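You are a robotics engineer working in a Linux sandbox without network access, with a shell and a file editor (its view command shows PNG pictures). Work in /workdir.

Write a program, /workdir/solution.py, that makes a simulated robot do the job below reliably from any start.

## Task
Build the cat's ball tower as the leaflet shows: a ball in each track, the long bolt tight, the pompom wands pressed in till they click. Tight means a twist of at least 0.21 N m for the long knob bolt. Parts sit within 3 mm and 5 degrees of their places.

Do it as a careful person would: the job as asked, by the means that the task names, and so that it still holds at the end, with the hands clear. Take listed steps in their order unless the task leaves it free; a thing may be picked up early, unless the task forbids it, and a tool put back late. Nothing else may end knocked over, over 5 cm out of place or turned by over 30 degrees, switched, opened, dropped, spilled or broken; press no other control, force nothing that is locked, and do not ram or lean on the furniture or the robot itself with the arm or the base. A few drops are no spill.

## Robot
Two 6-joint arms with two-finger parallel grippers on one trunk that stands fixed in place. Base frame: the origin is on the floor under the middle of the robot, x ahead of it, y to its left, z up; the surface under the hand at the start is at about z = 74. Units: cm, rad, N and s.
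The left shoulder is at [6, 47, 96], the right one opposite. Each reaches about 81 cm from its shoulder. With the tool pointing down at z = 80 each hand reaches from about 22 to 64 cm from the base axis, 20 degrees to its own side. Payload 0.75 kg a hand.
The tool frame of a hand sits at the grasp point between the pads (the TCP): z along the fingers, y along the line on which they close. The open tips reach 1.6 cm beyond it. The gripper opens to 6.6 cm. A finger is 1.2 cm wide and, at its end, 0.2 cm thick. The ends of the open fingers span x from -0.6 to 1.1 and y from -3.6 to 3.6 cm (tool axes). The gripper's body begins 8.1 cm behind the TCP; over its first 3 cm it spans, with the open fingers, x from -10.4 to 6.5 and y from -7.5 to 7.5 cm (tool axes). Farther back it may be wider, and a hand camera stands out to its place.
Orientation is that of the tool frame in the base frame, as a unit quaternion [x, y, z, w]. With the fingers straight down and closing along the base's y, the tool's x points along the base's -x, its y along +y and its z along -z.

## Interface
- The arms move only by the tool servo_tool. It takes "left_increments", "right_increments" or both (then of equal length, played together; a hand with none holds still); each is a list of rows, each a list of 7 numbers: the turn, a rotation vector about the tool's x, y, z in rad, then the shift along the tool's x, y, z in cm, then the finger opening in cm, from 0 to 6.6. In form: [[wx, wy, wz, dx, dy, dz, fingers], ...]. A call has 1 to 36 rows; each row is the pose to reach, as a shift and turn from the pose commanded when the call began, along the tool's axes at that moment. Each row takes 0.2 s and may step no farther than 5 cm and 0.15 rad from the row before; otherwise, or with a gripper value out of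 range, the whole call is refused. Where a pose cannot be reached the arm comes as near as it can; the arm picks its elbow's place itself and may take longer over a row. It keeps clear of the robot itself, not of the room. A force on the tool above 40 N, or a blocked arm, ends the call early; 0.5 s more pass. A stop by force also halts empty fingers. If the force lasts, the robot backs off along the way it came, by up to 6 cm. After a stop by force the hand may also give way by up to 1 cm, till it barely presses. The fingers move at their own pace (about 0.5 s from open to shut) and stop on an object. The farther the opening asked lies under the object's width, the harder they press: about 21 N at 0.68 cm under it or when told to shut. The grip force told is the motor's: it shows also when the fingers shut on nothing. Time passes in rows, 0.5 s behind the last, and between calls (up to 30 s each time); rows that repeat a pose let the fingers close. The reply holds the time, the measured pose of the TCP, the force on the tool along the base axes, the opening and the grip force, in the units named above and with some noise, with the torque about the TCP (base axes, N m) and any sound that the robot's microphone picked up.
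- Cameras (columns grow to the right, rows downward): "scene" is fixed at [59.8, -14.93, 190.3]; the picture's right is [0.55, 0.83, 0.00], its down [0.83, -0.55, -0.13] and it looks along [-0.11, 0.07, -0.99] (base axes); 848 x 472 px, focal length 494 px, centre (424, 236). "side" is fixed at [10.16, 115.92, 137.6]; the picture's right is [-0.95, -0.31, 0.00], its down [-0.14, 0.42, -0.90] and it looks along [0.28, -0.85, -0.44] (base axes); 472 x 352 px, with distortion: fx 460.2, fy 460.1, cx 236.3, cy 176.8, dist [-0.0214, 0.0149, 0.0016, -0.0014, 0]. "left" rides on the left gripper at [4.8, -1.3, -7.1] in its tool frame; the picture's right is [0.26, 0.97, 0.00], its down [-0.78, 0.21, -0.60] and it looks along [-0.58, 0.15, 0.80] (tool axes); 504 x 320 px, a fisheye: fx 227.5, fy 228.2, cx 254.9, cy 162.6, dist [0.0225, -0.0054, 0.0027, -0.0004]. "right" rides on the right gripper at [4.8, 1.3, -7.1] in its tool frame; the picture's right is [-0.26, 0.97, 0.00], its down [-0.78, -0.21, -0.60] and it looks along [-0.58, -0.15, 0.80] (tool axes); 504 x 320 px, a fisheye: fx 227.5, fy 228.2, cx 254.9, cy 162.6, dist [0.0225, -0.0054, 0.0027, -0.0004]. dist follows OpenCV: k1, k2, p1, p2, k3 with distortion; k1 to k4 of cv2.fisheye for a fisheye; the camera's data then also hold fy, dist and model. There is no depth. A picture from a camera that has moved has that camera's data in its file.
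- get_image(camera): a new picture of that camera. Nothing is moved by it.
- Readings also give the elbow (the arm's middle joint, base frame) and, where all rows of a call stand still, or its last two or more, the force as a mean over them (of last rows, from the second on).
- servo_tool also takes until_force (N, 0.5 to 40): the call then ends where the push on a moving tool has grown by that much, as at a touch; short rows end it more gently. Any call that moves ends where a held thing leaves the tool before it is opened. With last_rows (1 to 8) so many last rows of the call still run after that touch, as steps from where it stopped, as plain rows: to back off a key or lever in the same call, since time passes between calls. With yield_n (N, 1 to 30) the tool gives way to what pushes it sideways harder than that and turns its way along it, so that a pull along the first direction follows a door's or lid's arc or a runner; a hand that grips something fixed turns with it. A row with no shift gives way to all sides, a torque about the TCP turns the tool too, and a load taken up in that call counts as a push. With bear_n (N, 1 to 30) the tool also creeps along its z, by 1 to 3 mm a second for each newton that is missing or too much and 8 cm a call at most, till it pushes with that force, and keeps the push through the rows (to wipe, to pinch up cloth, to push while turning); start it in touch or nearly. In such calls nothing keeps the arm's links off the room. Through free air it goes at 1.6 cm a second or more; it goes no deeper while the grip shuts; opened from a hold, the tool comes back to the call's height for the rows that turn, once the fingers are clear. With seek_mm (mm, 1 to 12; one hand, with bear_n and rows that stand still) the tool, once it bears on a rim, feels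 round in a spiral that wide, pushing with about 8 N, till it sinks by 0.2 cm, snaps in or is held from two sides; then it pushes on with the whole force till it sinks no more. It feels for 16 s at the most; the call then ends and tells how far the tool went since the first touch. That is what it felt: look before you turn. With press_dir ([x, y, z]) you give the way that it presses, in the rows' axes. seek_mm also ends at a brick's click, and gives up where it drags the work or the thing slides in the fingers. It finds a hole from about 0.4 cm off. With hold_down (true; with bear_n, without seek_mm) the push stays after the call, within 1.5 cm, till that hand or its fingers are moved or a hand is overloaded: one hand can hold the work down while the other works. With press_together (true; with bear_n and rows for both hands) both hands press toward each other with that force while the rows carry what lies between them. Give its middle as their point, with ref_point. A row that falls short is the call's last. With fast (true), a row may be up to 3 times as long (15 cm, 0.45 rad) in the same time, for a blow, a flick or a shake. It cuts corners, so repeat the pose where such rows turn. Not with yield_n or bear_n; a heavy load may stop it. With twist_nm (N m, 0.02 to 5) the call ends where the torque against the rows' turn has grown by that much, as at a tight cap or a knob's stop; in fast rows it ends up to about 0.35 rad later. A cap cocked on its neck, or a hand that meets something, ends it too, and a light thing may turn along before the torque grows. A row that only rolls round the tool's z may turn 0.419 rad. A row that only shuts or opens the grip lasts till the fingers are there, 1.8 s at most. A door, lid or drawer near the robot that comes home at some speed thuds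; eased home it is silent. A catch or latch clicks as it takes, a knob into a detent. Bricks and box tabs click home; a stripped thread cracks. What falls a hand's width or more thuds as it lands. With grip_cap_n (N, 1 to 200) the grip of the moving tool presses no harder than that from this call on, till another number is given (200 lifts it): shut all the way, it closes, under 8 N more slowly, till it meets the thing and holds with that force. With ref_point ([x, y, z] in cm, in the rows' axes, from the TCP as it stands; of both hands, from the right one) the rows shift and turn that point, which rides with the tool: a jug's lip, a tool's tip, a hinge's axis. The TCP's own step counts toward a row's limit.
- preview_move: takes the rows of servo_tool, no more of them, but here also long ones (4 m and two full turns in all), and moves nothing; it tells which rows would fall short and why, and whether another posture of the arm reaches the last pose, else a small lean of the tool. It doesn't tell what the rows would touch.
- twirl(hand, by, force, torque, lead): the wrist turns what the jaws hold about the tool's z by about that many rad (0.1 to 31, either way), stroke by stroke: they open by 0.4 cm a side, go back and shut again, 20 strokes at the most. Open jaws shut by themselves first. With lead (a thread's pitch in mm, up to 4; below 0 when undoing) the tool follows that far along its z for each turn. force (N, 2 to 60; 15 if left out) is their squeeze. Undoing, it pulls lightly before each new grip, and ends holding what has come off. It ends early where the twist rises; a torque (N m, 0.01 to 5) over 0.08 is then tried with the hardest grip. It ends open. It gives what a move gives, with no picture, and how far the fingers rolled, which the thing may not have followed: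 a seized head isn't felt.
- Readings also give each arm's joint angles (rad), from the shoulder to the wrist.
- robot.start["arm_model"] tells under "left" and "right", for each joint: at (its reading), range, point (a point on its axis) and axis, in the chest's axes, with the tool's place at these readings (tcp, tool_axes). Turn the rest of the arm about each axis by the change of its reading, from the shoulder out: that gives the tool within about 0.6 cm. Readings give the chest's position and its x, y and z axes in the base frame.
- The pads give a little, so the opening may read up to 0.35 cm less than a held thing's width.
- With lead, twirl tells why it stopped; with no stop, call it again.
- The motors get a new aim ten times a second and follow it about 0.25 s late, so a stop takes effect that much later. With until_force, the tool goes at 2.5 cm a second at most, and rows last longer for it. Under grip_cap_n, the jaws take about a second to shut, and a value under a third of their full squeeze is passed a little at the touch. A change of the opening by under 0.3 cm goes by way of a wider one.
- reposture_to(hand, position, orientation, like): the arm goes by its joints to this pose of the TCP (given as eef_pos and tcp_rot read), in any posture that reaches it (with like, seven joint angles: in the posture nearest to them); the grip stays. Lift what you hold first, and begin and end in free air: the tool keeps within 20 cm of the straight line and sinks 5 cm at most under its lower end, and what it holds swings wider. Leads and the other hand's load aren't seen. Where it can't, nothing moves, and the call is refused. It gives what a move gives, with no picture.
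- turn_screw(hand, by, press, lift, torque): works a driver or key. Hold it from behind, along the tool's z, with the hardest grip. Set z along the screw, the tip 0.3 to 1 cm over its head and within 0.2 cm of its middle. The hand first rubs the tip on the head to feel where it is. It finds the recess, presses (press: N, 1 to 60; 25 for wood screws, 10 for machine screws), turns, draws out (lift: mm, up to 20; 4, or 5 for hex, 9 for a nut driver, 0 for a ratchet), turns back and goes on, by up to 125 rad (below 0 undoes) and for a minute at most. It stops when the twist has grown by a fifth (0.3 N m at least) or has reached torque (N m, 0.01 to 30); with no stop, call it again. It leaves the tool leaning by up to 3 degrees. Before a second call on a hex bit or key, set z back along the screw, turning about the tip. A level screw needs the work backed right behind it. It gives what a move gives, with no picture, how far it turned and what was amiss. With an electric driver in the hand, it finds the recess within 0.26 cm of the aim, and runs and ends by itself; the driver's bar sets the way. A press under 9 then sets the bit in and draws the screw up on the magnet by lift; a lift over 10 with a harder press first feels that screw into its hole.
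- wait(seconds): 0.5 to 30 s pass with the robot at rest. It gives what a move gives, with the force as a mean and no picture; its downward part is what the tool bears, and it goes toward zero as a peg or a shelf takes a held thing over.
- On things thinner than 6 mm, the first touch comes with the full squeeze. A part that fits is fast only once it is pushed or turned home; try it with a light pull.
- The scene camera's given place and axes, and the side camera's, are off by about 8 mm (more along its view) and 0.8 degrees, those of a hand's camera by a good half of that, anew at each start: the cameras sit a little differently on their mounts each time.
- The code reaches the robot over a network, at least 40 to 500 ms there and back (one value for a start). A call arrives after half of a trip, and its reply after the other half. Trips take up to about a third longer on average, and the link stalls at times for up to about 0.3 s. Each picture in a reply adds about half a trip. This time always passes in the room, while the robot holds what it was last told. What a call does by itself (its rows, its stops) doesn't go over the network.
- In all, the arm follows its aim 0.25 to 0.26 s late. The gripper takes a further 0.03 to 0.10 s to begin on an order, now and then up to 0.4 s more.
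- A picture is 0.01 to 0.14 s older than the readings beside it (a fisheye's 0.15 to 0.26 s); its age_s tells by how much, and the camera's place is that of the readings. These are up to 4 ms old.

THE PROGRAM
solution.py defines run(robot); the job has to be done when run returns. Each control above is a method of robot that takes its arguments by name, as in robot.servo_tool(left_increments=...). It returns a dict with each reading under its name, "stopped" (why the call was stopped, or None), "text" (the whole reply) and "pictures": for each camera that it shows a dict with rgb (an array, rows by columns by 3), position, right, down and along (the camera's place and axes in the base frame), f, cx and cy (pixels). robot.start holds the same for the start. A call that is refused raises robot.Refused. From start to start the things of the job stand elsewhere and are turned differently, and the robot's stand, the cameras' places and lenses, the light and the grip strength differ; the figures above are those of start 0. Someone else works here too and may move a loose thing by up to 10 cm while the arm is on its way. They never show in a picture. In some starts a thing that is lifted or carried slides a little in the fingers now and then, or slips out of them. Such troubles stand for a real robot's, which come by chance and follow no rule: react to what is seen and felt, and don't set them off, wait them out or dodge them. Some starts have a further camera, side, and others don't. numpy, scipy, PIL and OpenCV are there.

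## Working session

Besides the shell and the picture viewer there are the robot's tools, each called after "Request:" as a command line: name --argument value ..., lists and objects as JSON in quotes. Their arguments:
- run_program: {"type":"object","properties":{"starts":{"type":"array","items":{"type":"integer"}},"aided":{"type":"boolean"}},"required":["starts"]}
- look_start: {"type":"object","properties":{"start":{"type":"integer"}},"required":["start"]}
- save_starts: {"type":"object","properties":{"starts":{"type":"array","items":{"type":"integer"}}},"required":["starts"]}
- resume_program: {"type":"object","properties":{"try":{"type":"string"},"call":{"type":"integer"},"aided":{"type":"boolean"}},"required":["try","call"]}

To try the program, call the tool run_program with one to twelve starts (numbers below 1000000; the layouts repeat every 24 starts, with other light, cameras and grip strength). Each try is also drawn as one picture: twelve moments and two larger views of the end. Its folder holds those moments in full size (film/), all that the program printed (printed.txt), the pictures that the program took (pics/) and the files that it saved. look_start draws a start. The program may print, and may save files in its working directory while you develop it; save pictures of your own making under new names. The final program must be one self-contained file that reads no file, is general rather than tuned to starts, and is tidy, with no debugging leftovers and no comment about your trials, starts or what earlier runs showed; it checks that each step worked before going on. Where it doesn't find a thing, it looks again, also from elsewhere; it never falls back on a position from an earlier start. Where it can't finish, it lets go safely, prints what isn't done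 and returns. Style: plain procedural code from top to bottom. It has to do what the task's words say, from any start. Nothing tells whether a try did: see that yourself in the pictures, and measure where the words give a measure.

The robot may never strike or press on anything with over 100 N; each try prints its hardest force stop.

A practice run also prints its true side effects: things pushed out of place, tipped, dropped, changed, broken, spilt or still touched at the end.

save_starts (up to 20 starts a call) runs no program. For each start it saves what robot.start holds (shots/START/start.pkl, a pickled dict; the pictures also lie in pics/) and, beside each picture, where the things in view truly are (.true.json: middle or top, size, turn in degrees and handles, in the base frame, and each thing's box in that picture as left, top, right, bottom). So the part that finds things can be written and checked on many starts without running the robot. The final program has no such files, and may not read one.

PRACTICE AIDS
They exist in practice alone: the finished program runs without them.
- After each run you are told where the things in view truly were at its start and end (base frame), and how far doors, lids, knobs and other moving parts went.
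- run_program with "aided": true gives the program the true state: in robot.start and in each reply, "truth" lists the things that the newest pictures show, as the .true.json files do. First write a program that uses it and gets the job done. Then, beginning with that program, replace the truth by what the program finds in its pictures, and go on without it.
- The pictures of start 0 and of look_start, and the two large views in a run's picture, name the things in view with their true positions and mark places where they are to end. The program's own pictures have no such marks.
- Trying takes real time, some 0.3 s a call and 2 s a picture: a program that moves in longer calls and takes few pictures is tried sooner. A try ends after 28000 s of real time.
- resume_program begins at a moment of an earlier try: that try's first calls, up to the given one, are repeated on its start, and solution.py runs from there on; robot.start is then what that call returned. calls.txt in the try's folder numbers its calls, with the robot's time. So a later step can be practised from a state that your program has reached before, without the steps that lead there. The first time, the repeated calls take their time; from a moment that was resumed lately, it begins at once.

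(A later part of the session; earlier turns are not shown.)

```bash
cd /workdir; ls runs/014_start44; grep -n -E "stroke|TROUBLE|stuck|!!|threaded|knob|click|sound" runs/014_start44/log.txt | cut -c1-200 | head -120; wc -l src/*.py
```

```text
calls.txt
film
film.png
fits.pkl
log.txt
looks.pkl
moves.pkl
pics
printed.txt
solution.py
states.pkl
32:[620 1034s] TROUBLE the tower is not where it was
75:[644 1071s] threaded bolt 0
83:[664 1099s]   fit knob q 1.16 [52.49 -0.97 94.51] axis [ 0. -0.  1.] [-0.02 -0.02  0.22  0.    0.    0.  ]
88:[666 1103s] strokes 9.25 30.0 70.0
92:[668 1110s]   fit knob q 1.47 [52.58 -0.87 94.57] axis [ 0. -0.  1.] [ 0.   -0.08  0.38  0.    0.    0.  ]
96:[670 1113s]   fit knob q 1.15 [52.42 -0.89 94.67] axis [ 0. -0.  1.] [-0.08 -0.14  0.42  0.    0.    0.  ]
99:[673 1120s] stroke 0 h 0.42 gap 3.0 tower [52.5  -0.75 76.84] -2.0 T [ 0.15 -0.14 -0.15] [ 0.37 -0.09  0.13] F [-10.2 -13.    1.8] miss [ 0.06 -0.21 -0.17 -0.    0.27  0.28] None
103:[677 1127s]   fit knob q 1.21 [52.42 -0.99 94.66] axis [ 0. -0.  1.] [-0.08 -0.26  0.42  0.    0.    0.  ]
105:[679 1133s] stroke 1 h 0.42 gap 3.07 tower [52.5  -0.73 76.84] -2.0 T [ 0.13 -0.24 -0.18] [-0.03  0.27 -0.07] F [ 6.5  9.3 12.4] miss [ 0.19 -0.27 -0.12 -0.18  0.05  0.17] None
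109:[683 1140s]   fit knob q 1.15 [52.44 -0.89 94.58] axis [ 0. -0.  1.] [-0.06 -0.14  0.33  0.    0.    0.  ]
112:[686 1148s] stroke 2 h 0.33 gap 3.06 tower [52.5  -0.75 76.85] -2.08 T [-0.04 -0.34 -0.13] [ 0.24 -0.16  0.16] F [-10.7 -12.9   0.6] miss [ 0.12 -0.2  -0.14 -0.09 -0.11  0.28] None
116:[690 1154s]   fit knob q 1.14 [52.45 -0.82 94.58] axis [ 0. -0.  1.] [-0.08 -0.06  0.28  0.    0.    0.  ]
118:[694 1163s] stroke 3 h 0.28 gap 3.02 tower [52.53 -0.76 76.91] -2.09 T [-0.17  0.31  0.13] [ 0.21 -0.24  0.1 ] F [-10.1 -13.6   0.6] miss [ 0.04 -0.11 -0.12  0.1   0.21  0.17] None
122:[698 1169s]   fit knob q 1.27 [52.43 -0.9  94.55] axis [ 0. -0.  1.] [-0.06 -0.1   0.3   0.    0.    0.  ]
124:[700 1175s] stroke 4 h 0.3 gap 3.08 tower [52.49 -0.8  76.85] -2.12 T [ 0.12 -0.12 -0.1 ] [ 0.53 -0.15  0.18] F [ -7.3 -10.6   0.6] miss [ 0.08 -0.18 -0.14 -0.13  0.27  0.11] None
128:[704 1182s]   fit knob q 1.21 [52.41 -0.93 94.54] axis [ 0. -0.  1.] [-0.08 -0.12  0.3   0.    0.    0.  ]
130:[706 1188s] stroke 5 h 0.3 gap 3.04 tower [52.49 -0.81 76.84] -2.16 T [-0.27  0.13  0.05] [ 0.18 -0.09  0.18] F [ -8.8 -10.    1.9] miss [ 0.14 -0.27 -0.12 -0.34  0.43 -0.32] None
134:[710 1194s]   fit knob q 1.27 [52.46 -0.93 94.55] axis [ 0. -0.  1.] [-0.02 -0.12  0.3   0.    0.    0.  ]
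136:[712 1200s] stroke 6 h 0.3 gap 3.02 tower [52.48 -0.81 76.85] -2.09 T [-0.19  0.19  0.06] [ 0.23 -0.12  0.1 ] F [-11.  -15.2   1.3] miss [ 0.12 -0.16 -0.12  0.23  0.08  0.28] None
140:[716 1206s]   fit knob q 1.14 [52.49 -0.78 94.35] axis [ 0. -0.  1.] [0.   0.02 0.1  0.   0.   0.  ]
143:[719 1214s] stroke 7 h 0.1 gap 3.08 tower [52.49 -0.8  76.85] -2.13 T [-0.31  0.14  0.15] [ 0.32 -0.08  0.16] F [-10.4 -14.4   1.3] miss [ 0.03 -0.04 -0.17 -0.3   0.16 -0.1 ] None
147:[723 1220s]   fit knob q 1.2 [52.42 -1.01 94.57] axis [ 0. -0.  1.] [-0.08 -0.2   0.3   0.    0.    0.  ]
150:[726 1228s] stroke 8 h 0.3 gap 3.02 tower [52.5  -0.81 76.87] -2.1 T [ 0.26 -0.13 -0.03] [0.05 0.05 0.08] F [-5.6 -7.3  3. ] miss [ 0.17 -0.27 -0.15 -0.29  0.11 -0.14] None
154:[730 1234s]   fit knob q 1.31 [52.44 -1.03 94.53] axis [ 0. -0.  1.] [-0.08 -0.2   0.3   0.    0.    0.  ]
156:[732 1242s] stroke 9 h 0.3 gap 3.04 tower [52.52 -0.83 76.83] -2.06 T [ 0.24 -0.25 -0.14] [ 0.25 -0.09  0.15] F [-10.7 -13.7   1.2] miss [ 0.22 -0.25 -0.15 -0.36  0.61 -0.2 ] None
160:[736 1248s]   fit knob q 1.27 [52.47 -0.83 94.39] axis [ 0. -0.  1.] [-0.02 -0.02  0.15  0.    0.    0.  ]
164:[740 1257s] stroke 10 h 0.15 gap 3.07 tower [52.49 -0.81 76.84] -2.16 T [ 0.   -0.24 -0.08] [ 0.35 -0.12  0.11] F [-12.4 -16.3   2. ] miss [ 0.05 -0.09 -0.11 -0.11  0.1   0.14] None
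168:[744 1263s]   fit knob q 1.24 [52.42 -0.89 94.44] axis [ 0. -0.  1.] [-0.08 -0.08  0.2   0.    0.    0.  ]
170:[746 1269s] stroke 11 h 0.2 gap 3.0 tower [52.5  -0.81 76.84] -2.1 T [ 0.14 -0.11 -0.13] [-0.1   0.29 -0.04] F [4.5 6.  9.6] miss [ 0.07 -0.2  -0.14 -0.25  0.29 -0.05] None
174:[750 1276s]   fit knob q 1.3 [52.46 -0.82 94.37] axis [ 0. -0.  1.] [-0.02  0.    0.12  0.    0.    0.  ]
176:[752 1282s] stroke 12 h 0.12 gap 3.06 tower [52.48 -0.82 76.84] -2.12 T [ 0.23 -0.1  -0.05] [ 0.29 -0.13  0.11] F [-10.3 -13.6   1.2] miss [ 0.01 -0.09 -0.15 -0.37  0.2  -0.13] None
180:[756 1288s]   fit knob q 1.24 [52.47 -0.84 94.3 ] axis [ 0. -0.  1.] [-0.02 -0.02  0.08  0.    0.    0.  ]
182:[758 1295s] stroke 13 h 0.08 gap 3.07 tower [52.49 -0.82 76.83] -2.12 T [ 0.18 -0.15 -0.12] [ 0.35 -0.03  0.19] F [-10.4 -14.2   2. ] miss [ 0.03 -0.09 -0.15  0.14  0.07  0.24] None
186:[762 1301s]   fit knob q 1.25 [52.4  -0.92 94.46] axis [ 0. -0.  1.] [-0.08 -0.12  0.2   0.    0.    0.  ]
189:[765 1309s] stroke 14 h 0.2 gap 3.0 tower [52.48 -0.8  76.86] -2.14 T [-0.14  0.1   0.07] [ 0.28 -0.24  0.15] F [-10.1 -11.9   0.7] miss [ 0.1  -0.21 -0.16 -0.34  0.16 -0.29] None
193:[769 1315s]   fit knob q 1.28 [52.44 -0.94 94.4 ] axis [ 0. -0.  1.] [-0.06 -0.12  0.17  0.    0.    0.  ]
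195:[771 1322s] stroke 15 h 0.17 gap 3.07 tower [52.5  -0.82 76.83] -2.16 T [ 0.1  -0.08 -0.06] [ 0.3  -0.13  0.16] F [-10.6 -14.4   1.5] miss [ 0.12 -0.18 -0.15 -0.19  0.27 -0.53] None
199:[775 1328s]   fit knob q 1.23 [52.43 -0.92 94.35] axis [ 0. -0.  1.] [-0.06 -0.1   0.1   0.    0.    0.  ]
201:[777 1334s] stroke 16 h 0.1 gap 3.06 tower [52.49 -0.82 76.85] -2.14 T [-0.28  0.19  0.07] [ 0.24 -0.06  0.1 ] F [ -9.7 -13.6   2.2] miss [ 0.12 -0.19 -0.11 -0.3   0.35 -0.49] None
205:[781 1341s]   fit knob q 1.22 [52.46 -0.88 94.27] axis [ 0. -0.  1.] [-0.02 -0.06  0.03  0.    0.    0.  ]
207:[783 1347s] stroke 17 h 0.03 gap 3.0 tower [52.48 -0.82 76.84] -2.22 T [-0.12 -0.03  0.02] [ 0.31 -0.07  0.14] F [-10.2 -14.6   2.8] miss [ 0.09 -0.15 -0.15 -0.06  0.13  0.1 ] None
211:[787 1353s]   fit knob q 1.2 [52.47 -0.76 94.11] axis [ 0. -0.  1.] [ 0.    0.08 -0.1   0.    0.    0.  ]
215:[791 1362s] stroke 18 h -0.1 gap 3.07 tower [52.47 -0.84 76.81] -2.21 T [ 0.26 -0.34 -0.11] [ 0.28 -0.08  0.15] F [-10.6 -15.4   2.5] miss [-0.05  0.   -0.15 -0.16  0.15  0.74] None
219:[795 1368s]   fit knob q 1.2 [52.41 -0.96 94.34] axis [ 0. -0.  1.] [-0.08 -0.14  0.08  0.    0.    0.  ]
224:[801 1378s] stroke 19 h 0.08 gap 3.06 tower [52.49 -0.82 76.87] -2.2 T [-0.22  0.16  0.16] [ 0.27 -0.09  0.16] F [-11.  -14.3   1.5] miss [ 0.14 -0.23 -0.14 -0.23  0.18 -0.26] None
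228:[805 1384s]   fit knob q 1.26 [52.45 -0.86 94.24] axis [ 0. -0.  1.] [-0.02 -0.02  0.    0.    0.    0.  ]
230:[807 1393s] stroke 20 h 0.0 gap 3.0 tower [52.47 -0.84 76.84] -2.93 T [-0.23 -0.06  0.  ] [ 0.17 -0.06  0.33] F [ -9.8 -13.8   0.9] miss [ 0.05 -0.13 -0.11  0.18  0.38 -0.87] None
234:[811 1400s]   fit knob q 1.31 [52.43 -0.96 94.27] axis [ 0. -0.  1.] [-0.02 -0.14  0.05  0.    0.    0.  ]
236:[813 1408s] stroke 21 h 0.05 gap 3.03 tower [52.45 -0.82 76.82] -3.46 T [ 0.14 -0.28 -0.13] [0.32 0.02 0.17] F [-12.8 -15.6   1.7] miss [ 0.27 -0.17  0.02  0.28  0.01 -0.41] None
240:[817 1415s]   fit knob q 1.2 [52.37 -1.   94.31] axis [ 0. -0.  1.] [-0.06 -0.2   0.1   0.    0.    0.  ]
242:[819 1423s] stroke 22 h 0.1 gap 3.07 tower [52.43 -0.8  76.81] -4.12 T [-0.18  0.16  0.08] [0.12 0.24 0.06] F [-0.3 -0.7  5.6] miss [ 0.37 -0.25  0.16  0.3  -0.49 -0.32] None
246:[823 1429s]   fit knob q 1.13 [52.44 -0.78 94.09] axis [ 0. -0.  1.] [ 0.    0.02 -0.1   0.    0.    0.  ]
249:[826 1439s] stroke 23 h -0.1 gap 3.08 tower [52.44 -0.8  76.79] -4.23 T [ 0.11 -0.05  0.08] [0.06 0.18 0.26] F [-0.5 -0.4  5.2] miss [ 0.12 -0.06  0.11  0.64 -0.22 -0.44] None
253:[830 1445s]   fit knob q 1.21 [52.41 -0.95 94.23] axis [ 0. -0.  1.] [-0.02 -0.08  0.    0.    0.    0.  ]
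256:[833 1455s] stroke 24 h 0.0 gap 3.08 tower [52.43 -0.87 76.83] -4.77 T [-0.16  0.09  0.  ] [ 0.22 -0.08  0.36] F [-10.3 -13.2   0.9] miss [ 0.18 -0.13  0.15  0.51 -0.24 -0.72] None
260:[837 1461s]   fit knob q 1.21 [52.41 -0.96 94.21] axis [ 0. -0.  1.] [-0.02 -0.08  0.    0.    0.    0.  ]
262:[839 1469s] stroke 25 h 0.0 gap 3.07 tower [52.43 -0.88 76.81] -5.1 T [ 0.22 -0.38 -0.02] [ 0.19 -0.08  0.3 ] F [-11.  -13.9  -0.2] miss [ 0.21 -0.11  0.18  0.65 -0.15 -1.26] None
266:[843 1475s]   fit knob q 1.23 [52.41 -0.99 94.24] axis [ 0. -0.  1.] [-0.02 -0.08  0.05  0.    0.    0.  ]
268:[845 1483s] stroke 26 h 0.05 gap 3.07 tower [52.43 -0.91 76.79] -5.35 T [ 0.12 -0.1  -0.1 ] [-0.07  0.22  0.2 ] F [3.8 2.9 6.7] miss [ 0.19 -0.16  0.15  0.37  0.2  -0.59] None
272:[849 1489s]   fit knob q 1.24 [52.42 -1.05 94.27] axis [ 0. -0.  1.] [-0.02 -0.14  0.08  0.    0.    0.  ]
274:[851 1496s] stroke 27 h 0.08 gap 3.06 tower [52.44 -0.91 76.8 ] -5.59 T [-0.34  0.02 -0.01] [ 0.11 -0.06  0.3 ] F [-11.2 -14.3   1.3] miss [ 0.31 -0.16  0.15  0.44  0.08 -1.35] None
278:[855 1502s]   fit knob q 1.23 [52.45 -0.9  94.19] axis [ 0. -0.  1.] [ 0.   -0.02  0.    0.    0.    0.  ]
280:[857 1506s]   !! servo_tool {'stopped': 'stopped in row 3 (right hand): the torque grew by the amount asked; the commanded pose is now the measured one'}
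281:[857 1506s] stroke 28 h 0.0 gap 3.04 tower [52.45 -0.88 76.79] -5.63 T [ 0.24 -0.23 -0.1 ] [ 0.05 -0.12 -0.13] F [-14.7 -11.4  -3.7] miss [ -0.04   0.3   -0.04   0.39   0.12 -65.77] stopped in row
285:[861 1511s]   fit knob q 1.32 [52.41 -0.95 94.24] axis [ 0. -0.  1.] [ 0.   -0.06  0.03  0.    0.    0.  ]
288:[864 1520s] stroke 29 h 0.03 gap 3.06 tower [52.41 -0.89 76.81] -5.49 T [ 0.04 -0.1  -0.08] [ 0.17 -0.05  0.36] F [-10.4 -13.1  -0.1] miss [ 0.18 -0.13  0.14  0.59  0.4  -1.46] None
292:[868 1526s]   fit knob q 1.22 [52.5  -0.87 94.11] axis [ 0. -0.  1.] [ 0.06  0.02 -0.1   0.    0.    0.  ]
294:[870 1535s] stroke 30 h -0.1 gap 3.04 tower [52.44 -0.89 76.81] -5.74 T [ 0.16 -0.23 -0.12] [ 0.03 -0.15  0.33] F [ -8.5 -13.7  -0.3] miss [ 0.05 -0.01  0.15  0.52  0.26 -1.87] None
298:[874 1541s]   fit knob q 1.28 [52.44 -1.01 94.17] axis [ 0. -0.  1.] [-0.02 -0.02 -0.03  0.    0.    0.  ]
303:[879 1553s] stroke 31 h -0.03 gap 3.03 tower [52.46 -0.99 76.79] -6.4 T [ 0.32 -0.22 -0.09] [-0.21  0.2   0.25] F [ 6.6  6.6 11.5] miss [ 0.08 -0.12  0.11  0.72  0.47 -1.56] None
307:[883 1559s]   fit knob q 1.25 [52.42 -1.03 94.21] axis [ 0. -0.  1.] [-0.02 -0.02  0.    0.    0.    0.  ]
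309:[885 1564s]   !! servo_tool {'stopped': 'stopped in row 4 (right hand): the torque grew by the amount asked; the commanded pose is now the measured one'}
310:[885 1564s] stroke 32 h 0.0 gap 3.04 tower [52.44 -1.01 76.81] -6.64 T [ 0.1  -0.07 -0.03] [ 0.18 -0.14 -0.14] F [-12.8 -10.   -5.2] miss [  0.14   0.09  -0.03   0.36   0.3  -61.13] stopped in row
314:[889 1568s]   fit knob q 1.25 [52.43 -1.1  94.21] axis [ 0. -0.  1.] [-0.02 -0.08  0.    0.    0.    0.  ]
316:[891 1576s] stroke 33 h 0.0 gap 3.02 tower [52.45 -1.02 76.81] -6.63 T [-0.24  0.25  0.06] [ 0.26 -0.06  0.49] F [-10.8 -15.2  -0.4] miss [ 0.14 -0.17  0.16  0.97  0.42 -1.53] None
320:[895 1582s]   fit knob q 1.25 [52.44 -1.02 94.19] axis [ 0. -0.  1.] [-0.02 -0.02  0.    0.    0.    0.  ]
322:[897 1590s] stroke 34 h 0.0 gap 3.02 tower [52.46 -1.   76.79] -6.76 T [ 0.28 -0.17 -0.07] [ 0.16 -0.11  0.34] F [-11.6 -14.9   1.7] miss [ 0.2  -0.08  0.16  0.67  0.18 -1.73] None
326:[901 1596s]   fit knob q 1.21 [52.44 -1.   94.1 ] axis [ 0. -0.  1.] [ 0.    0.02 -0.1   0.    0.    0.  ]
328:[903 1604s] stroke 35 h -0.1 gap 3.0 tower [52.44 -1.02 76.8 ] -6.95 T [ 0.09 -0.07 -0.09] [ 0.14 -0.16  0.24] F [-10.7 -14.7   1.1] miss [ 0.03 -0.12  0.17  0.61  0.24 -0.98] None
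332:[907 1610s]   fit knob q 1.29 [52.45 -1.01 94.17] axis [ 0. -0.  1.] [-0.02 -0.02  0.    0.    0.    0.  ]
334:[909 1615s]   !! servo_tool {'stopped': 'stopped in row 4 (right hand): the torque grew by the amount asked; the commanded pose is now the measured one'}
335:[909 1615s] stroke 36 h 0.0 gap 3.03 tower [52.47 -0.99 76.77] -6.88 T [ 0.28  0.02 -0.07] [ 0.18 -0.11 -0.12] F [-10.8 -10.3  -5.8] miss [  0.18   0.11  -0.04   0.29   0.67 -56.48] stopped in row
339:[913 1620s]   fit knob q 1.3 [52.5  -1.02 94.18] axis [ 0. -0.  1.] [ 0.04 -0.02 -0.03  0.    0.    0.  ]
341:[915 1624s]   !! servo_tool {'stopped': 'stopped in row 4 (right hand): the torque grew by the amount asked; the commanded pose is now the measured one'}
342:[915 1624s] stroke 37 h -0.03 gap 3.02 tower [52.46 -1.   76.8 ] -6.86 T [ 0.11 -0.1  -0.08] [ 0.12 -0.2  -0.17] F [-11.7  -9.1  -6.3] miss [  0.02   0.22  -0.02   0.34   0.45 -58.89] stopped in r
392:[951 1685s] threaded wand 0
393:[952 1688s]   !! servo_tool {'heard': 'snap'}
446:[987 1742s] threaded wand 0
447:[988 1745s]   !! servo_tool {'heard': 'snap'}
496:[1025 1802s] threaded wand 0
497:[1026 1806s]   !! servo_tool {'heard': 'snap'}
   135 src/a_head.py
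   296 src/b_arm.py
   419 src/c_vision.py
   123 src/d_find.py
   268 src/e_plan.py
   273 src/f_map.py
   257 src/g_hand.py
   387 src/h_fit.py
    72 src/k_main.py
    60 src/x0.py
    83 src/x1.py
    90 src/x2.py
    75 src/x3.py
    19 src/x4.py
    16 src/x5.py
    42 src/x6.py
    16 src/x7.py
    79 src/y_dev.py
  2710 total
```

```bash
cd /workdir; cat src/a_head.py src/b_arm.py
```

```text
"""Builds the cat's ball tower.

Lengths are in cm, angles in rad unless named in degrees, and poses are 4 x 4 matrices in the base frame.
"""
import cv2
import numpy as np
from scipy import ndimage
from scipy.optimize import nnls
from scipy.spatial.distance import cdist
from scipy.spatial.transform import Rotation

HANDS = ("left", "right")
UP = np.array([0.0, 0.0, 1.0])
DEG = np.pi / 180
TABLE = 74.0
BOARD = 74.9
GROUND = (TABLE + BOARD) / 2

# Every thing is a stack of cylinders (radius, bottom, top) about its own z.
SHAPES = {
    "base": [(11.8, -2.8, 0.0)],
    "wide": [(10.0, -2.0, 0.0)],
    "narrow": [(8.6, -2.0, 0.0)],
    "roof": [(7.0, -2.2, 0.0), (1.5, 0.0, 1.4)],
    "post": [(0.51, -2.35, -1.45), (0.81, -1.45, 1.45), (0.51, 1.45, 2.35)],
    "ball": [(1.1, -1.8, 1.8), (1.8, -1.1, 1.1)],
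    "bolt": [(0.27, -18.7, -0.8), (1.5, -0.8, 0.8)],
    "wand": [(0.51, -2.05, -1.15), (0.81, -1.15, 1.1), (0.35, 1.1, 4.8), (1.3, 4.8, 7.5)],
    "thread": [(0.29, -18.7, -15.8)],
    "knob": [(1.5, -0.8, 0.8)],
    "tower": [(10.0, 0.0, 5.0), (8.6, 5.0, 10.0), (3.2, 10.0, 14.0)],
    "mast": [(2.3, 0.0, 16.0)],
    "tube": [(0.9, -8.5, 0.0)],
    "leaflet": [(26.0, -2.0, 0.0)],
    "wall": [(200.0, -50.0, 0.0)],
    "trunk": [(10.0, 0.0, 130.0)],
}
DISCS = ("base", "wide", "narrow", "roof")
COUNTS = {"base": 1, "wide": 1, "narrow": 1, "roof": 1, "ball": 3, "wand": 3, "bolt": 1, "post": 9}
WIDTHS = {"wide": 0.4, "narrow": 0.4, "roof": 3.0, "ball": 3.6, "wand": 1.6, "bolt": 0.6, "post": 1.6}
HUB = {"base": 7.2, "wide": 5.4, "narrow": 4.0}
GROOVE, RIM, BEVEL = 1.5, 0.4, 0.08
PIN = 0.9
POST_RING = 2.4
WAND_RING = 5.0
BALL = 1.8
POMPOM, POMPOM_HEIGHT = 1.37, 6.15
SHAFT = 17.9


# ---------------------------------------------------------------- geometry

def unit(v):
    v = np.asarray(v, float)
    return v / np.maximum(np.linalg.norm(v, axis=-1, keepdims=True), 1e-12)


def length(v):
    return np.linalg.norm(v, axis=-1)


def wrap(angle, period=2 * np.pi):
    return (angle + period / 2) % period - period / 2


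def bearing(v):
    return np.arctan2(v[1], v[0])


def level(angle):
    angle = np.asarray(angle, float)
    return np.stack([np.cos(angle), np.sin(angle), 0 * angle], -1)


def rot_x(a):
    c, s = np.cos(a), np.sin(a)
    return np.array([[1, 0, 0], [0, c, -s], [0, s, c]])


def rot_y(a):
    c, s = np.cos(a), np.sin(a)
    return np.array([[c, 0, s], [0, 1, 0], [-s, 0, c]])


def rot_z(a):
    c, s = np.cos(a), np.sin(a)
    return np.array([[c, -s, 0], [s, c, 0], [0, 0, 1]])


def rot(vector):
    return cv2.Rodrigues(np.array(vector, float))[0]


def rotvec(R):
    return Rotation.from_matrix(R[:3, :3]).as_rotvec()


def swing(a, b):
    """The shortest turn that takes direction a to direction b."""
    axis = np.cross(a, b)
    return rot(unit(axis) * np.arctan2(length(axis), np.dot(a, b)))


def pose(position=(0, 0, 0), R=None):
    T = np.eye(4)
    T[:3, 3] = position
    if R is not None:
        T[:3, :3] = R
    return T


def inverse(T):
    return pose(-T[:3, :3].T @ T[:3, 3], T[:3, :3].T)


def apply(T, points):
    return np.asarray(points, float) @ T[:3, :3].T + T[:3, 3]


def shifted(T, shift):
    return pose(T[:3, 3] + shift, T[:3, :3])


def raised(T, height):
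    return shifted(T, height * UP)


def nudged(T, step):
    return pose(T[:3, 3] + step[:3], rot(step[3:]) @ T[:3, :3])


def step_to(A, B):
    return np.r_[B[:3, 3] - A[:3, 3], rotvec(B[:3, :3] @ A[:3, :3].T)]


# ---------------------------------------------------------------- arms

UPPER_ARM, FOREARM, HAND_LENGTH, SHOULDER_ZERO = 30.594, 30.0, 19.98, 1.375
LOWEST = np.array([-2.25, -1.15, 0.3, -2.55, 0.08, -3.02])
HIGHEST = np.array([2.25, 1.218, 2.75, 2.55, 2.17, 3.02])
RESERVE = np.array([0.09, 0.003, 0.08, 0.09, 0.05, 0.09])
SOFTNESS = np.array([4.0, 4.0, 5.0, 10.0, 8.0, 10.0]) / 1000
PINCH = np.array([0.25, 0.0, 1.1])
# Cross-sections of a finger: z, least x, greatest x, inner y, outer y.
FINGER = np.array([(1.6, -0.25, 0.75, 0.0, 0.2), (-0.5, -1.0, 1.2, 0.2, 1.1), (-2.8, -1.83, 1.66, 0.43, 2.1),
                   (-3.7, -2.15, 1.9, 0.5, 2.4), (-4.6, -2.5, 2.7, 0.55, 2.6), (-5.6, -2.8, 3.05, 0.6, 2.7),
                   (-6.4, -2.8, 3.0, 0.6, 2.8), (-8.0, -2.8, 2.7, 0.6, 3.2)])
# Spheres (x, y, z, radius) round the rest of the hand.
PALM = np.array([(0, y, -9.8, 2.5) for y in (-5.3, -2.7, 0, 2.7, 5.3)]
                + [(5.4, y, -8.1, 1.4) for y in (-1.3, 1.3)] + [(-8.8, y, -11.9, 3.0) for y in (-0.7, 0.7)]
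                + [(-0.5, 0, -12, 3.7), (0, 0, -16, 3.5), (0, 0, -20, 4.0)])
# An arm's tilt turns its tool's orientation as read into the one it really has; all poses here are the real ones.
ARMS = {hand: {"tilt": np.eye(3)} for hand in HANDS}
SOUNDS = []


class Trouble(Exception):
    """A step did not work out."""


def other(hand):
    return "left" if hand == "right" else "right"


def tool_pose(hand, q):
    waist = rot_z(q[0])
    forearm = waist @ rot_y(q[1] + q[2] - np.pi / 2)
    R = forearm @ rot_x(q[3]) @ rot_y(q[4]) @ rot_x(q[5]) @ rot_y(np.pi / 2)
    upper = waist @ rot_y(q[1] - SHOULDER_ZERO)
    reach = UPPER_ARM * upper[:, 0] + FOREARM * forearm[:, 0] + HAND_LENGTH * R[:, 2]
    return pose(ARMS[hand]["shoulder"] + reach, ARMS[hand]["tilt"] @ R)


def joints(hand, T):
    """Joint angles for one pose or many; beyond its reach the arm is stretched."""
    R = ARMS[hand]["tilt"].T @ T[..., :3, :3]
    wrist = T[..., :3, 3] - HAND_LENGTH * R[..., 2] - ARMS[hand]["shoulder"]
    waist = np.arctan2(wrist[..., 1], wrist[..., 0])
    rise = np.arcsin(wrist[..., 2] / length(wrist))
    d = np.clip(length(wrist), 5, 60.45)
    above = np.arccos((UPPER_ARM ** 2 + d * d - FOREARM ** 2) / (2 * UPPER_ARM * d))
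    dip = np.arccos((FOREARM ** 2 + d * d - UPPER_ARM ** 2) / (2 * FOREARM * d)) - rise
    out = level(waist)
    x = out * np.cos(dip)[..., None] - UP * np.sin(dip)[..., None]
    z = out * np.sin(dip)[..., None] + UP * np.cos(dip)[..., None]
    W = np.stack([x, level(waist + np.pi / 2), z], -2) @ R
    shoulder = SHOULDER_ZERO - rise - above
    return np.stack([waist, shoulder, np.pi / 2 - shoulder + dip, np.arctan2(W[..., 1, 2], -W[..., 2, 2]),
                     np.arccos(np.clip(W[..., 0, 2], -1, 1)), np.arctan2(W[..., 0, 1], -W[..., 0, 0])], -1)


def slack(hand, T):
    """The least angle by which the joints stay inside their working range; below zero out of reach."""
    q = joints(hand, T)
    return (np.minimum(q - LOWEST, HIGHEST - q) - RESERVE).min(-1)


def strain(hand, T):
    """A cost for joints near their limits and for a wrist that is nearly straight; infinite out of reach."""
    margin, bend = slack(hand, T), joints(hand, T)[..., 4]
    return np.where(margin > 0, 80 * np.maximum(0.3 - margin, 0) ** 2 + 30 * np.maximum(0.62 - bend, 0) ** 2, np.inf)


def jacobian_at(hand, q):
    T = tool_pose(hand, q)
    return np.array([step_to(T, tool_pose(hand, q + d)) for d in np.eye(6) * 1e-4]).T / 1e-4


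def friction(hand, q):
    """By how much each joint's command has to lead it: the middle and the half width of the band in which it sticks."""
    out = max(length((apply(tool_pose(hand, q), [0, 0, -14]) - ARMS[hand]["shoulder"])[:2]) - 31, -8)
    return (np.array([0, -0.65 * out, 1, 0, -2, 0]) / 1000, np.array([3.5, 15 + 0.32 * out, 6, 3, 4, 3]) / 1000)


def listen(reply):
    if reply.get("heard"):
        SOUNDS.append(str(reply["heard"]))
    return reply


def take_readings(reply):
    for hand, arm in ARMS.items():
        arm["tool"] = pose(reply[hand + "_eef_pos"], arm["tilt"] @ Rotation.from_quat(reply[hand + "_tcp_rot"]).as_matrix())
        arm["gap"] = reply[hand + "_finger_gap"]
        arm["force"] = np.array(reply[hand + "_contact_force"])
        arm["torque"] = np.array(reply[hand + "_wrist_torque"])
    return listen(reply)


def set_up_arms(robot):
    take_readings(robot.start)
    for hand, arm in ARMS.items():
        shoulder = np.add(robot.start["arm_model"][hand]["point"][1], robot.start["chest position"])
        arm.update(shoulder=shoulder, command=arm["tool"], opening=6.6, drift=np.zeros(6), play=np.zeros(6), trust=0.5, load=None)
        arm["eye"] = camera(robot.start["pictures"][hand])
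        arm["eye"]["T"] = arm["mount"] = find_mount(arm["eye"], hand, arm["gap"])
        cover_fingers(arm["eye"], np.eye(4), 6.6)


def forget_command(hand):
    """After a call that ends by itself the command lies near the tool; the next free move tells the rest."""
    ARMS[hand].update(command=ARMS[hand]["tool"], trust=0.0)


def row(hand, T):
    arm = ARMS[hand]
    step, axes = step_to(arm["command"], T), arm["command"][:3, :3].T
    return [float(value) for value in (*axes @ step[3:], *axes @ arm["tilt"] @ step[:3], arm["opening"])]


def send(robot, hand, commands, **options):
    """Plays commanded poses, one a row. Gives the last reply."""
    arm = ARMS[hand]
    rows = [arm["command"]]
    for T in commands:
        start, step = rows[-1], step_to(rows[-1], T)
        count = int(max(length(step[:3]) / 4.9, length(step[3:]) / 0.147)) + 1
        rows += [nudged(start, step * (k + 1) / count) for k in range(count)]
    for first in range(1, len(rows), 36):
        part = rows[first:first + 36]
        reply = take_readings(robot.servo_tool(**{hand + "_increments": [row(hand, T) for T in part]}, **options))
        arm["command"] = part[-1]
        short = any("out of reach" in name for name in reply)
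        if reply["stopped"] or short:
            forget_command(hand)
            break
    if arm["load"] and arm["gap"] < 0.4 * WIDTHS[arm["load"]["kind"]] - 0.06:
        arm["load"]["state"], arm["load"] = "loose", None
        raise Trouble("a part slipped out of the fingers")
    if short or reply["stopped"] and not options:
        raise Trouble("the arm was stopped on its way")
    return reply


def follow(robot, hand, path, push=None, rest=1, free=True, **options):
    """Takes the joints along a path, one entry a row, leading each by its friction and by a wanted push (N)."""
    arm = ARMS[hand]
    start = joints(hand, arm["tool"])
    middle, band = friction(hand, start)
    state = np.clip((joints(hand, arm["command"]) - start - arm["drift"] - middle) / band, -1, 1)
    path = np.array([start] + list(path))
    commands = []
    for k in range(1, len(path)):
        state = np.clip(state + (path[min(k + 1, len(path) - 1)] - path[k - 1]) / 0.001, -1, 1)
        middle, band = friction(hand, path[k])
        q = path[k] + middle + band * state + arm["drift"]
        if push is not None:
            q = q + SOFTNESS * (jacobian_at(hand, path[k])[:3].T @ push[k - 1]) / 100
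        commands.append(tool_pose(hand, np.clip(q, LOWEST, HIGHEST)))
    arm["play"] = state
    reply = send(robot, hand, commands + commands[-1:] * rest, **options)
    if free and not reply["stopped"]:
        miss = np.clip(path[-1] - joints(hand, arm["tool"]), -0.04, 0.04)
        arm["drift"] = np.clip(arm["drift"] + (1 - arm["trust"]) * miss * (np.abs(state) > 0.9), -0.06, 0.06)
        arm["trust"] = 0.5
    return reply


def paced(hand, path, speed):
    """Picks rows from a finely divided joint path so that the tool starts and stops gently."""
    poses = [tool_pose(hand, q) for q in path]
    steps = np.array([step_to(a, b) for a, b in zip(poses, poses[1:])])
    cost = np.max([length(steps[:, :3]), length(steps[:, 3:]) * 32, np.abs(np.diff(path, axis=0)).max(1) * 26], 0)
    along = np.r_[0, np.cumsum(cost + 1e-6)]
    count = 1
    while True:
        k = np.arange(count)
        strides = np.minimum(speed * np.minimum(0.3 + 0.5 * k, 0.15 + 0.35 * k[::-1]), speed)
        if strides.sum() >= along[-1]:
            break
        count += 1
    marks = np.cumsum(strides) * along[-1] / strides.sum()
    return np.array([np.interp(marks, along, joint) for joint in np.transpose(path)]).T


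def line(A, B, count):
    step = step_to(A, B)
    return np.array([nudged(A, step * share) for share in np.linspace(0, 1, count)])


def glide(robot, hand, goal, speed=2.5, **options):
    """A straight move; speed in cm a row."""
    return follow(robot, hand, paced(hand, joints(hand, line(ARMS[hand]["tool"], goal, 16)), speed), **options)


def miss_at(hand, goal, point):
    """The shift and turn that a point riding with the tool still has to make."""
    return step_to(ARMS[hand]["tool"] @ pose(point), goal @ pose(point))


def inch(robot, hand, miss, point):
    """One small step, made mostly by the joints that need not turn back for it."""
    arm = ARMS[hand]
    q = joints(hand, arm["tool"])
    jacobian = jacobian_at(hand, q)
    jacobian[:3] += np.cross(jacobian[3:].T, arm["tool"][:3, :3] @ point).T
    weight = np.array([30, 30, 12, 45, 45, 60])
    reluctance = np.array([150, 60, 100, 40, 40, 20]) + np.array([225, 900, 150, 60, 60, 30]) * [1 - arm["play"], 1 + arm["play"]]
    system = np.vstack([np.hstack([jacobian, -jacobian]) * weight[:, None], np.diag(reluctance.ravel())])
    step = np.subtract(*nnls(system, np.r_[miss * weight, np.zeros(12)])[0].reshape(2, 6))
    play = np.where(np.abs(step) > 0.0006, np.sign(step), arm["play"])
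    step = np.clip(step, -0.03, 0.03) + 0.6 * friction(hand, q)[1] * (play - arm["play"])
    arm["play"] = play
    send(robot, hand, [tool_pose(hand, np.clip(joints(hand, arm["command"]) + step, LOWEST, HIGHEST))])


def trim(robot, hand, goal, point=PINCH, within=0.1):
    for _ in range(4):
        miss = miss_at(hand, goal, point)
        note("trim", miss * [1, 1, 1, 57, 57, 57])  # dev
        if length(miss * [1, 1, 0.6, 0, 0, 2]) < within or ARMS[hand]["force"][2] > 12 and miss[2] < 0:
            break
        inch(robot, hand, miss, point)


def settle(robot, hand, goal, point=PINCH, within=0.1, speed=1.5):
    """A straight move that ends exactly."""
    for _ in range(2):
        glide(robot, hand, goal, speed)
        if length(miss_at(hand, goal, point)[:3]) < 0.5:
            break
    trim(robot, hand, goal, point, within)


def adjust(robot, hand, goal, point=PINCH, within=0.12):
    """Like settle, but by small steps alone where the tool is nearly there."""
    far = length(miss_at(hand, goal, point) * [1, 1, 1, 12, 12, 12]) > 0.6
    (settle if far else trim)(robot, hand, goal, point, within)


def relax(robot, hand):
    """Takes all push off the tool where it stands."""
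    q = joints(hand, ARMS[hand]["tool"])
    send(robot, hand, [tool_pose(hand, q + friction(hand, q)[0] + ARMS[hand]["drift"])] * 2)


def touch_down(robot, hand, way):
    """Goes on along the fingers, this far at most, until they rest on the table."""
    arm, start = ARMS[hand], ARMS[hand]["tool"]
    for depth in np.arange(0.6, way, 0.3):
        goal = drawn_back(start, -depth)
        follow(robot, hand, [np.clip(joints(hand, goal), LOWEST, HIGHEST)], free=False)
        note("touch", depth, miss_at(hand, goal, PINCH)[:3], arm["force"])  # dev
        if arm["force"][2] > 11 and miss_at(hand, goal, PINCH)[2] < -0.3:
            return relax(robot, hand)


def fingers(robot, hand, opening, **options):
    ARMS[hand]["opening"] = float(np.clip(opening, 0, 6.6))
    return send(robot, hand, [ARMS[hand]["command"]] * 2, **options)


def aim(heading, lean=0.0):
    """The tool pointing down with its camera facing the heading, the fingers swung that way by lean."""
    return rot_z(heading) @ rot_y(-lean) @ np.diag([-1.0, 1.0, -1.0])


def hand_spheres(gap):
    """Spheres (x, y, z, radius) in the tool's frame that stand for a hand; its fingers are bare points."""
    heights = np.array([1.6, 1.1, 0.5, -0.2, -1.0, -1.9, -2.8, -3.7, -4.6, -5.6, -6.8])
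    x0, x1, y0, y1 = (np.interp(-heights, -FINGER[:, 0], column) for column in FINGER.T[1:])
    points = [np.stack([x, side * (gap / 2 + y), heights, 0 * x], 1)
              for side in (-1, 1) for x in (x0, (x0 + x1) / 2, x1) for y in (y0, y1)]
    return np.vstack(points + [PALM])


def placed(T, spheres):
    """Spheres that ride on one pose or many, in the base frame."""
    centres = spheres[:, :3] @ np.swapaxes(T[..., :3, :3], -1, -2) + T[..., None, :3, 3]
    return np.concatenate([centres, np.broadcast_to(spheres[:, 3:], centres.shape[:-1] + (1,))], -1)


def link_spheres(hand, T):
    q = joints(hand, T)
    shoulder, wrist = ARMS[hand]["shoulder"], T[..., None, :3, 3] - HAND_LENGTH * T[..., None, :3, 2]
    rise = SHOULDER_ZERO - q[..., 1:2]
    elbow = (shoulder + UPPER_ARM * (level(q[..., 0]) * np.cos(rise) + UP * np.sin(rise)))[..., None, :]
    shares = np.linspace(0, 1, 7)[:-1, None]
    centres = np.concatenate([shoulder + (elbow - shoulder) * shares, elbow + (wrist - elbow) * shares], -2)
    return np.concatenate([centres, np.full(centres.shape[:-1] + (1,), 4.3)], -1)


def pinching(point, R):
    """The tool's pose with this orientation and the middle of its finger ends on this point."""
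    return pose(np.asarray(point, float) - R @ PINCH, R)


def drawn_back(T, distance):
    return T @ pose(-distance * UP)
```

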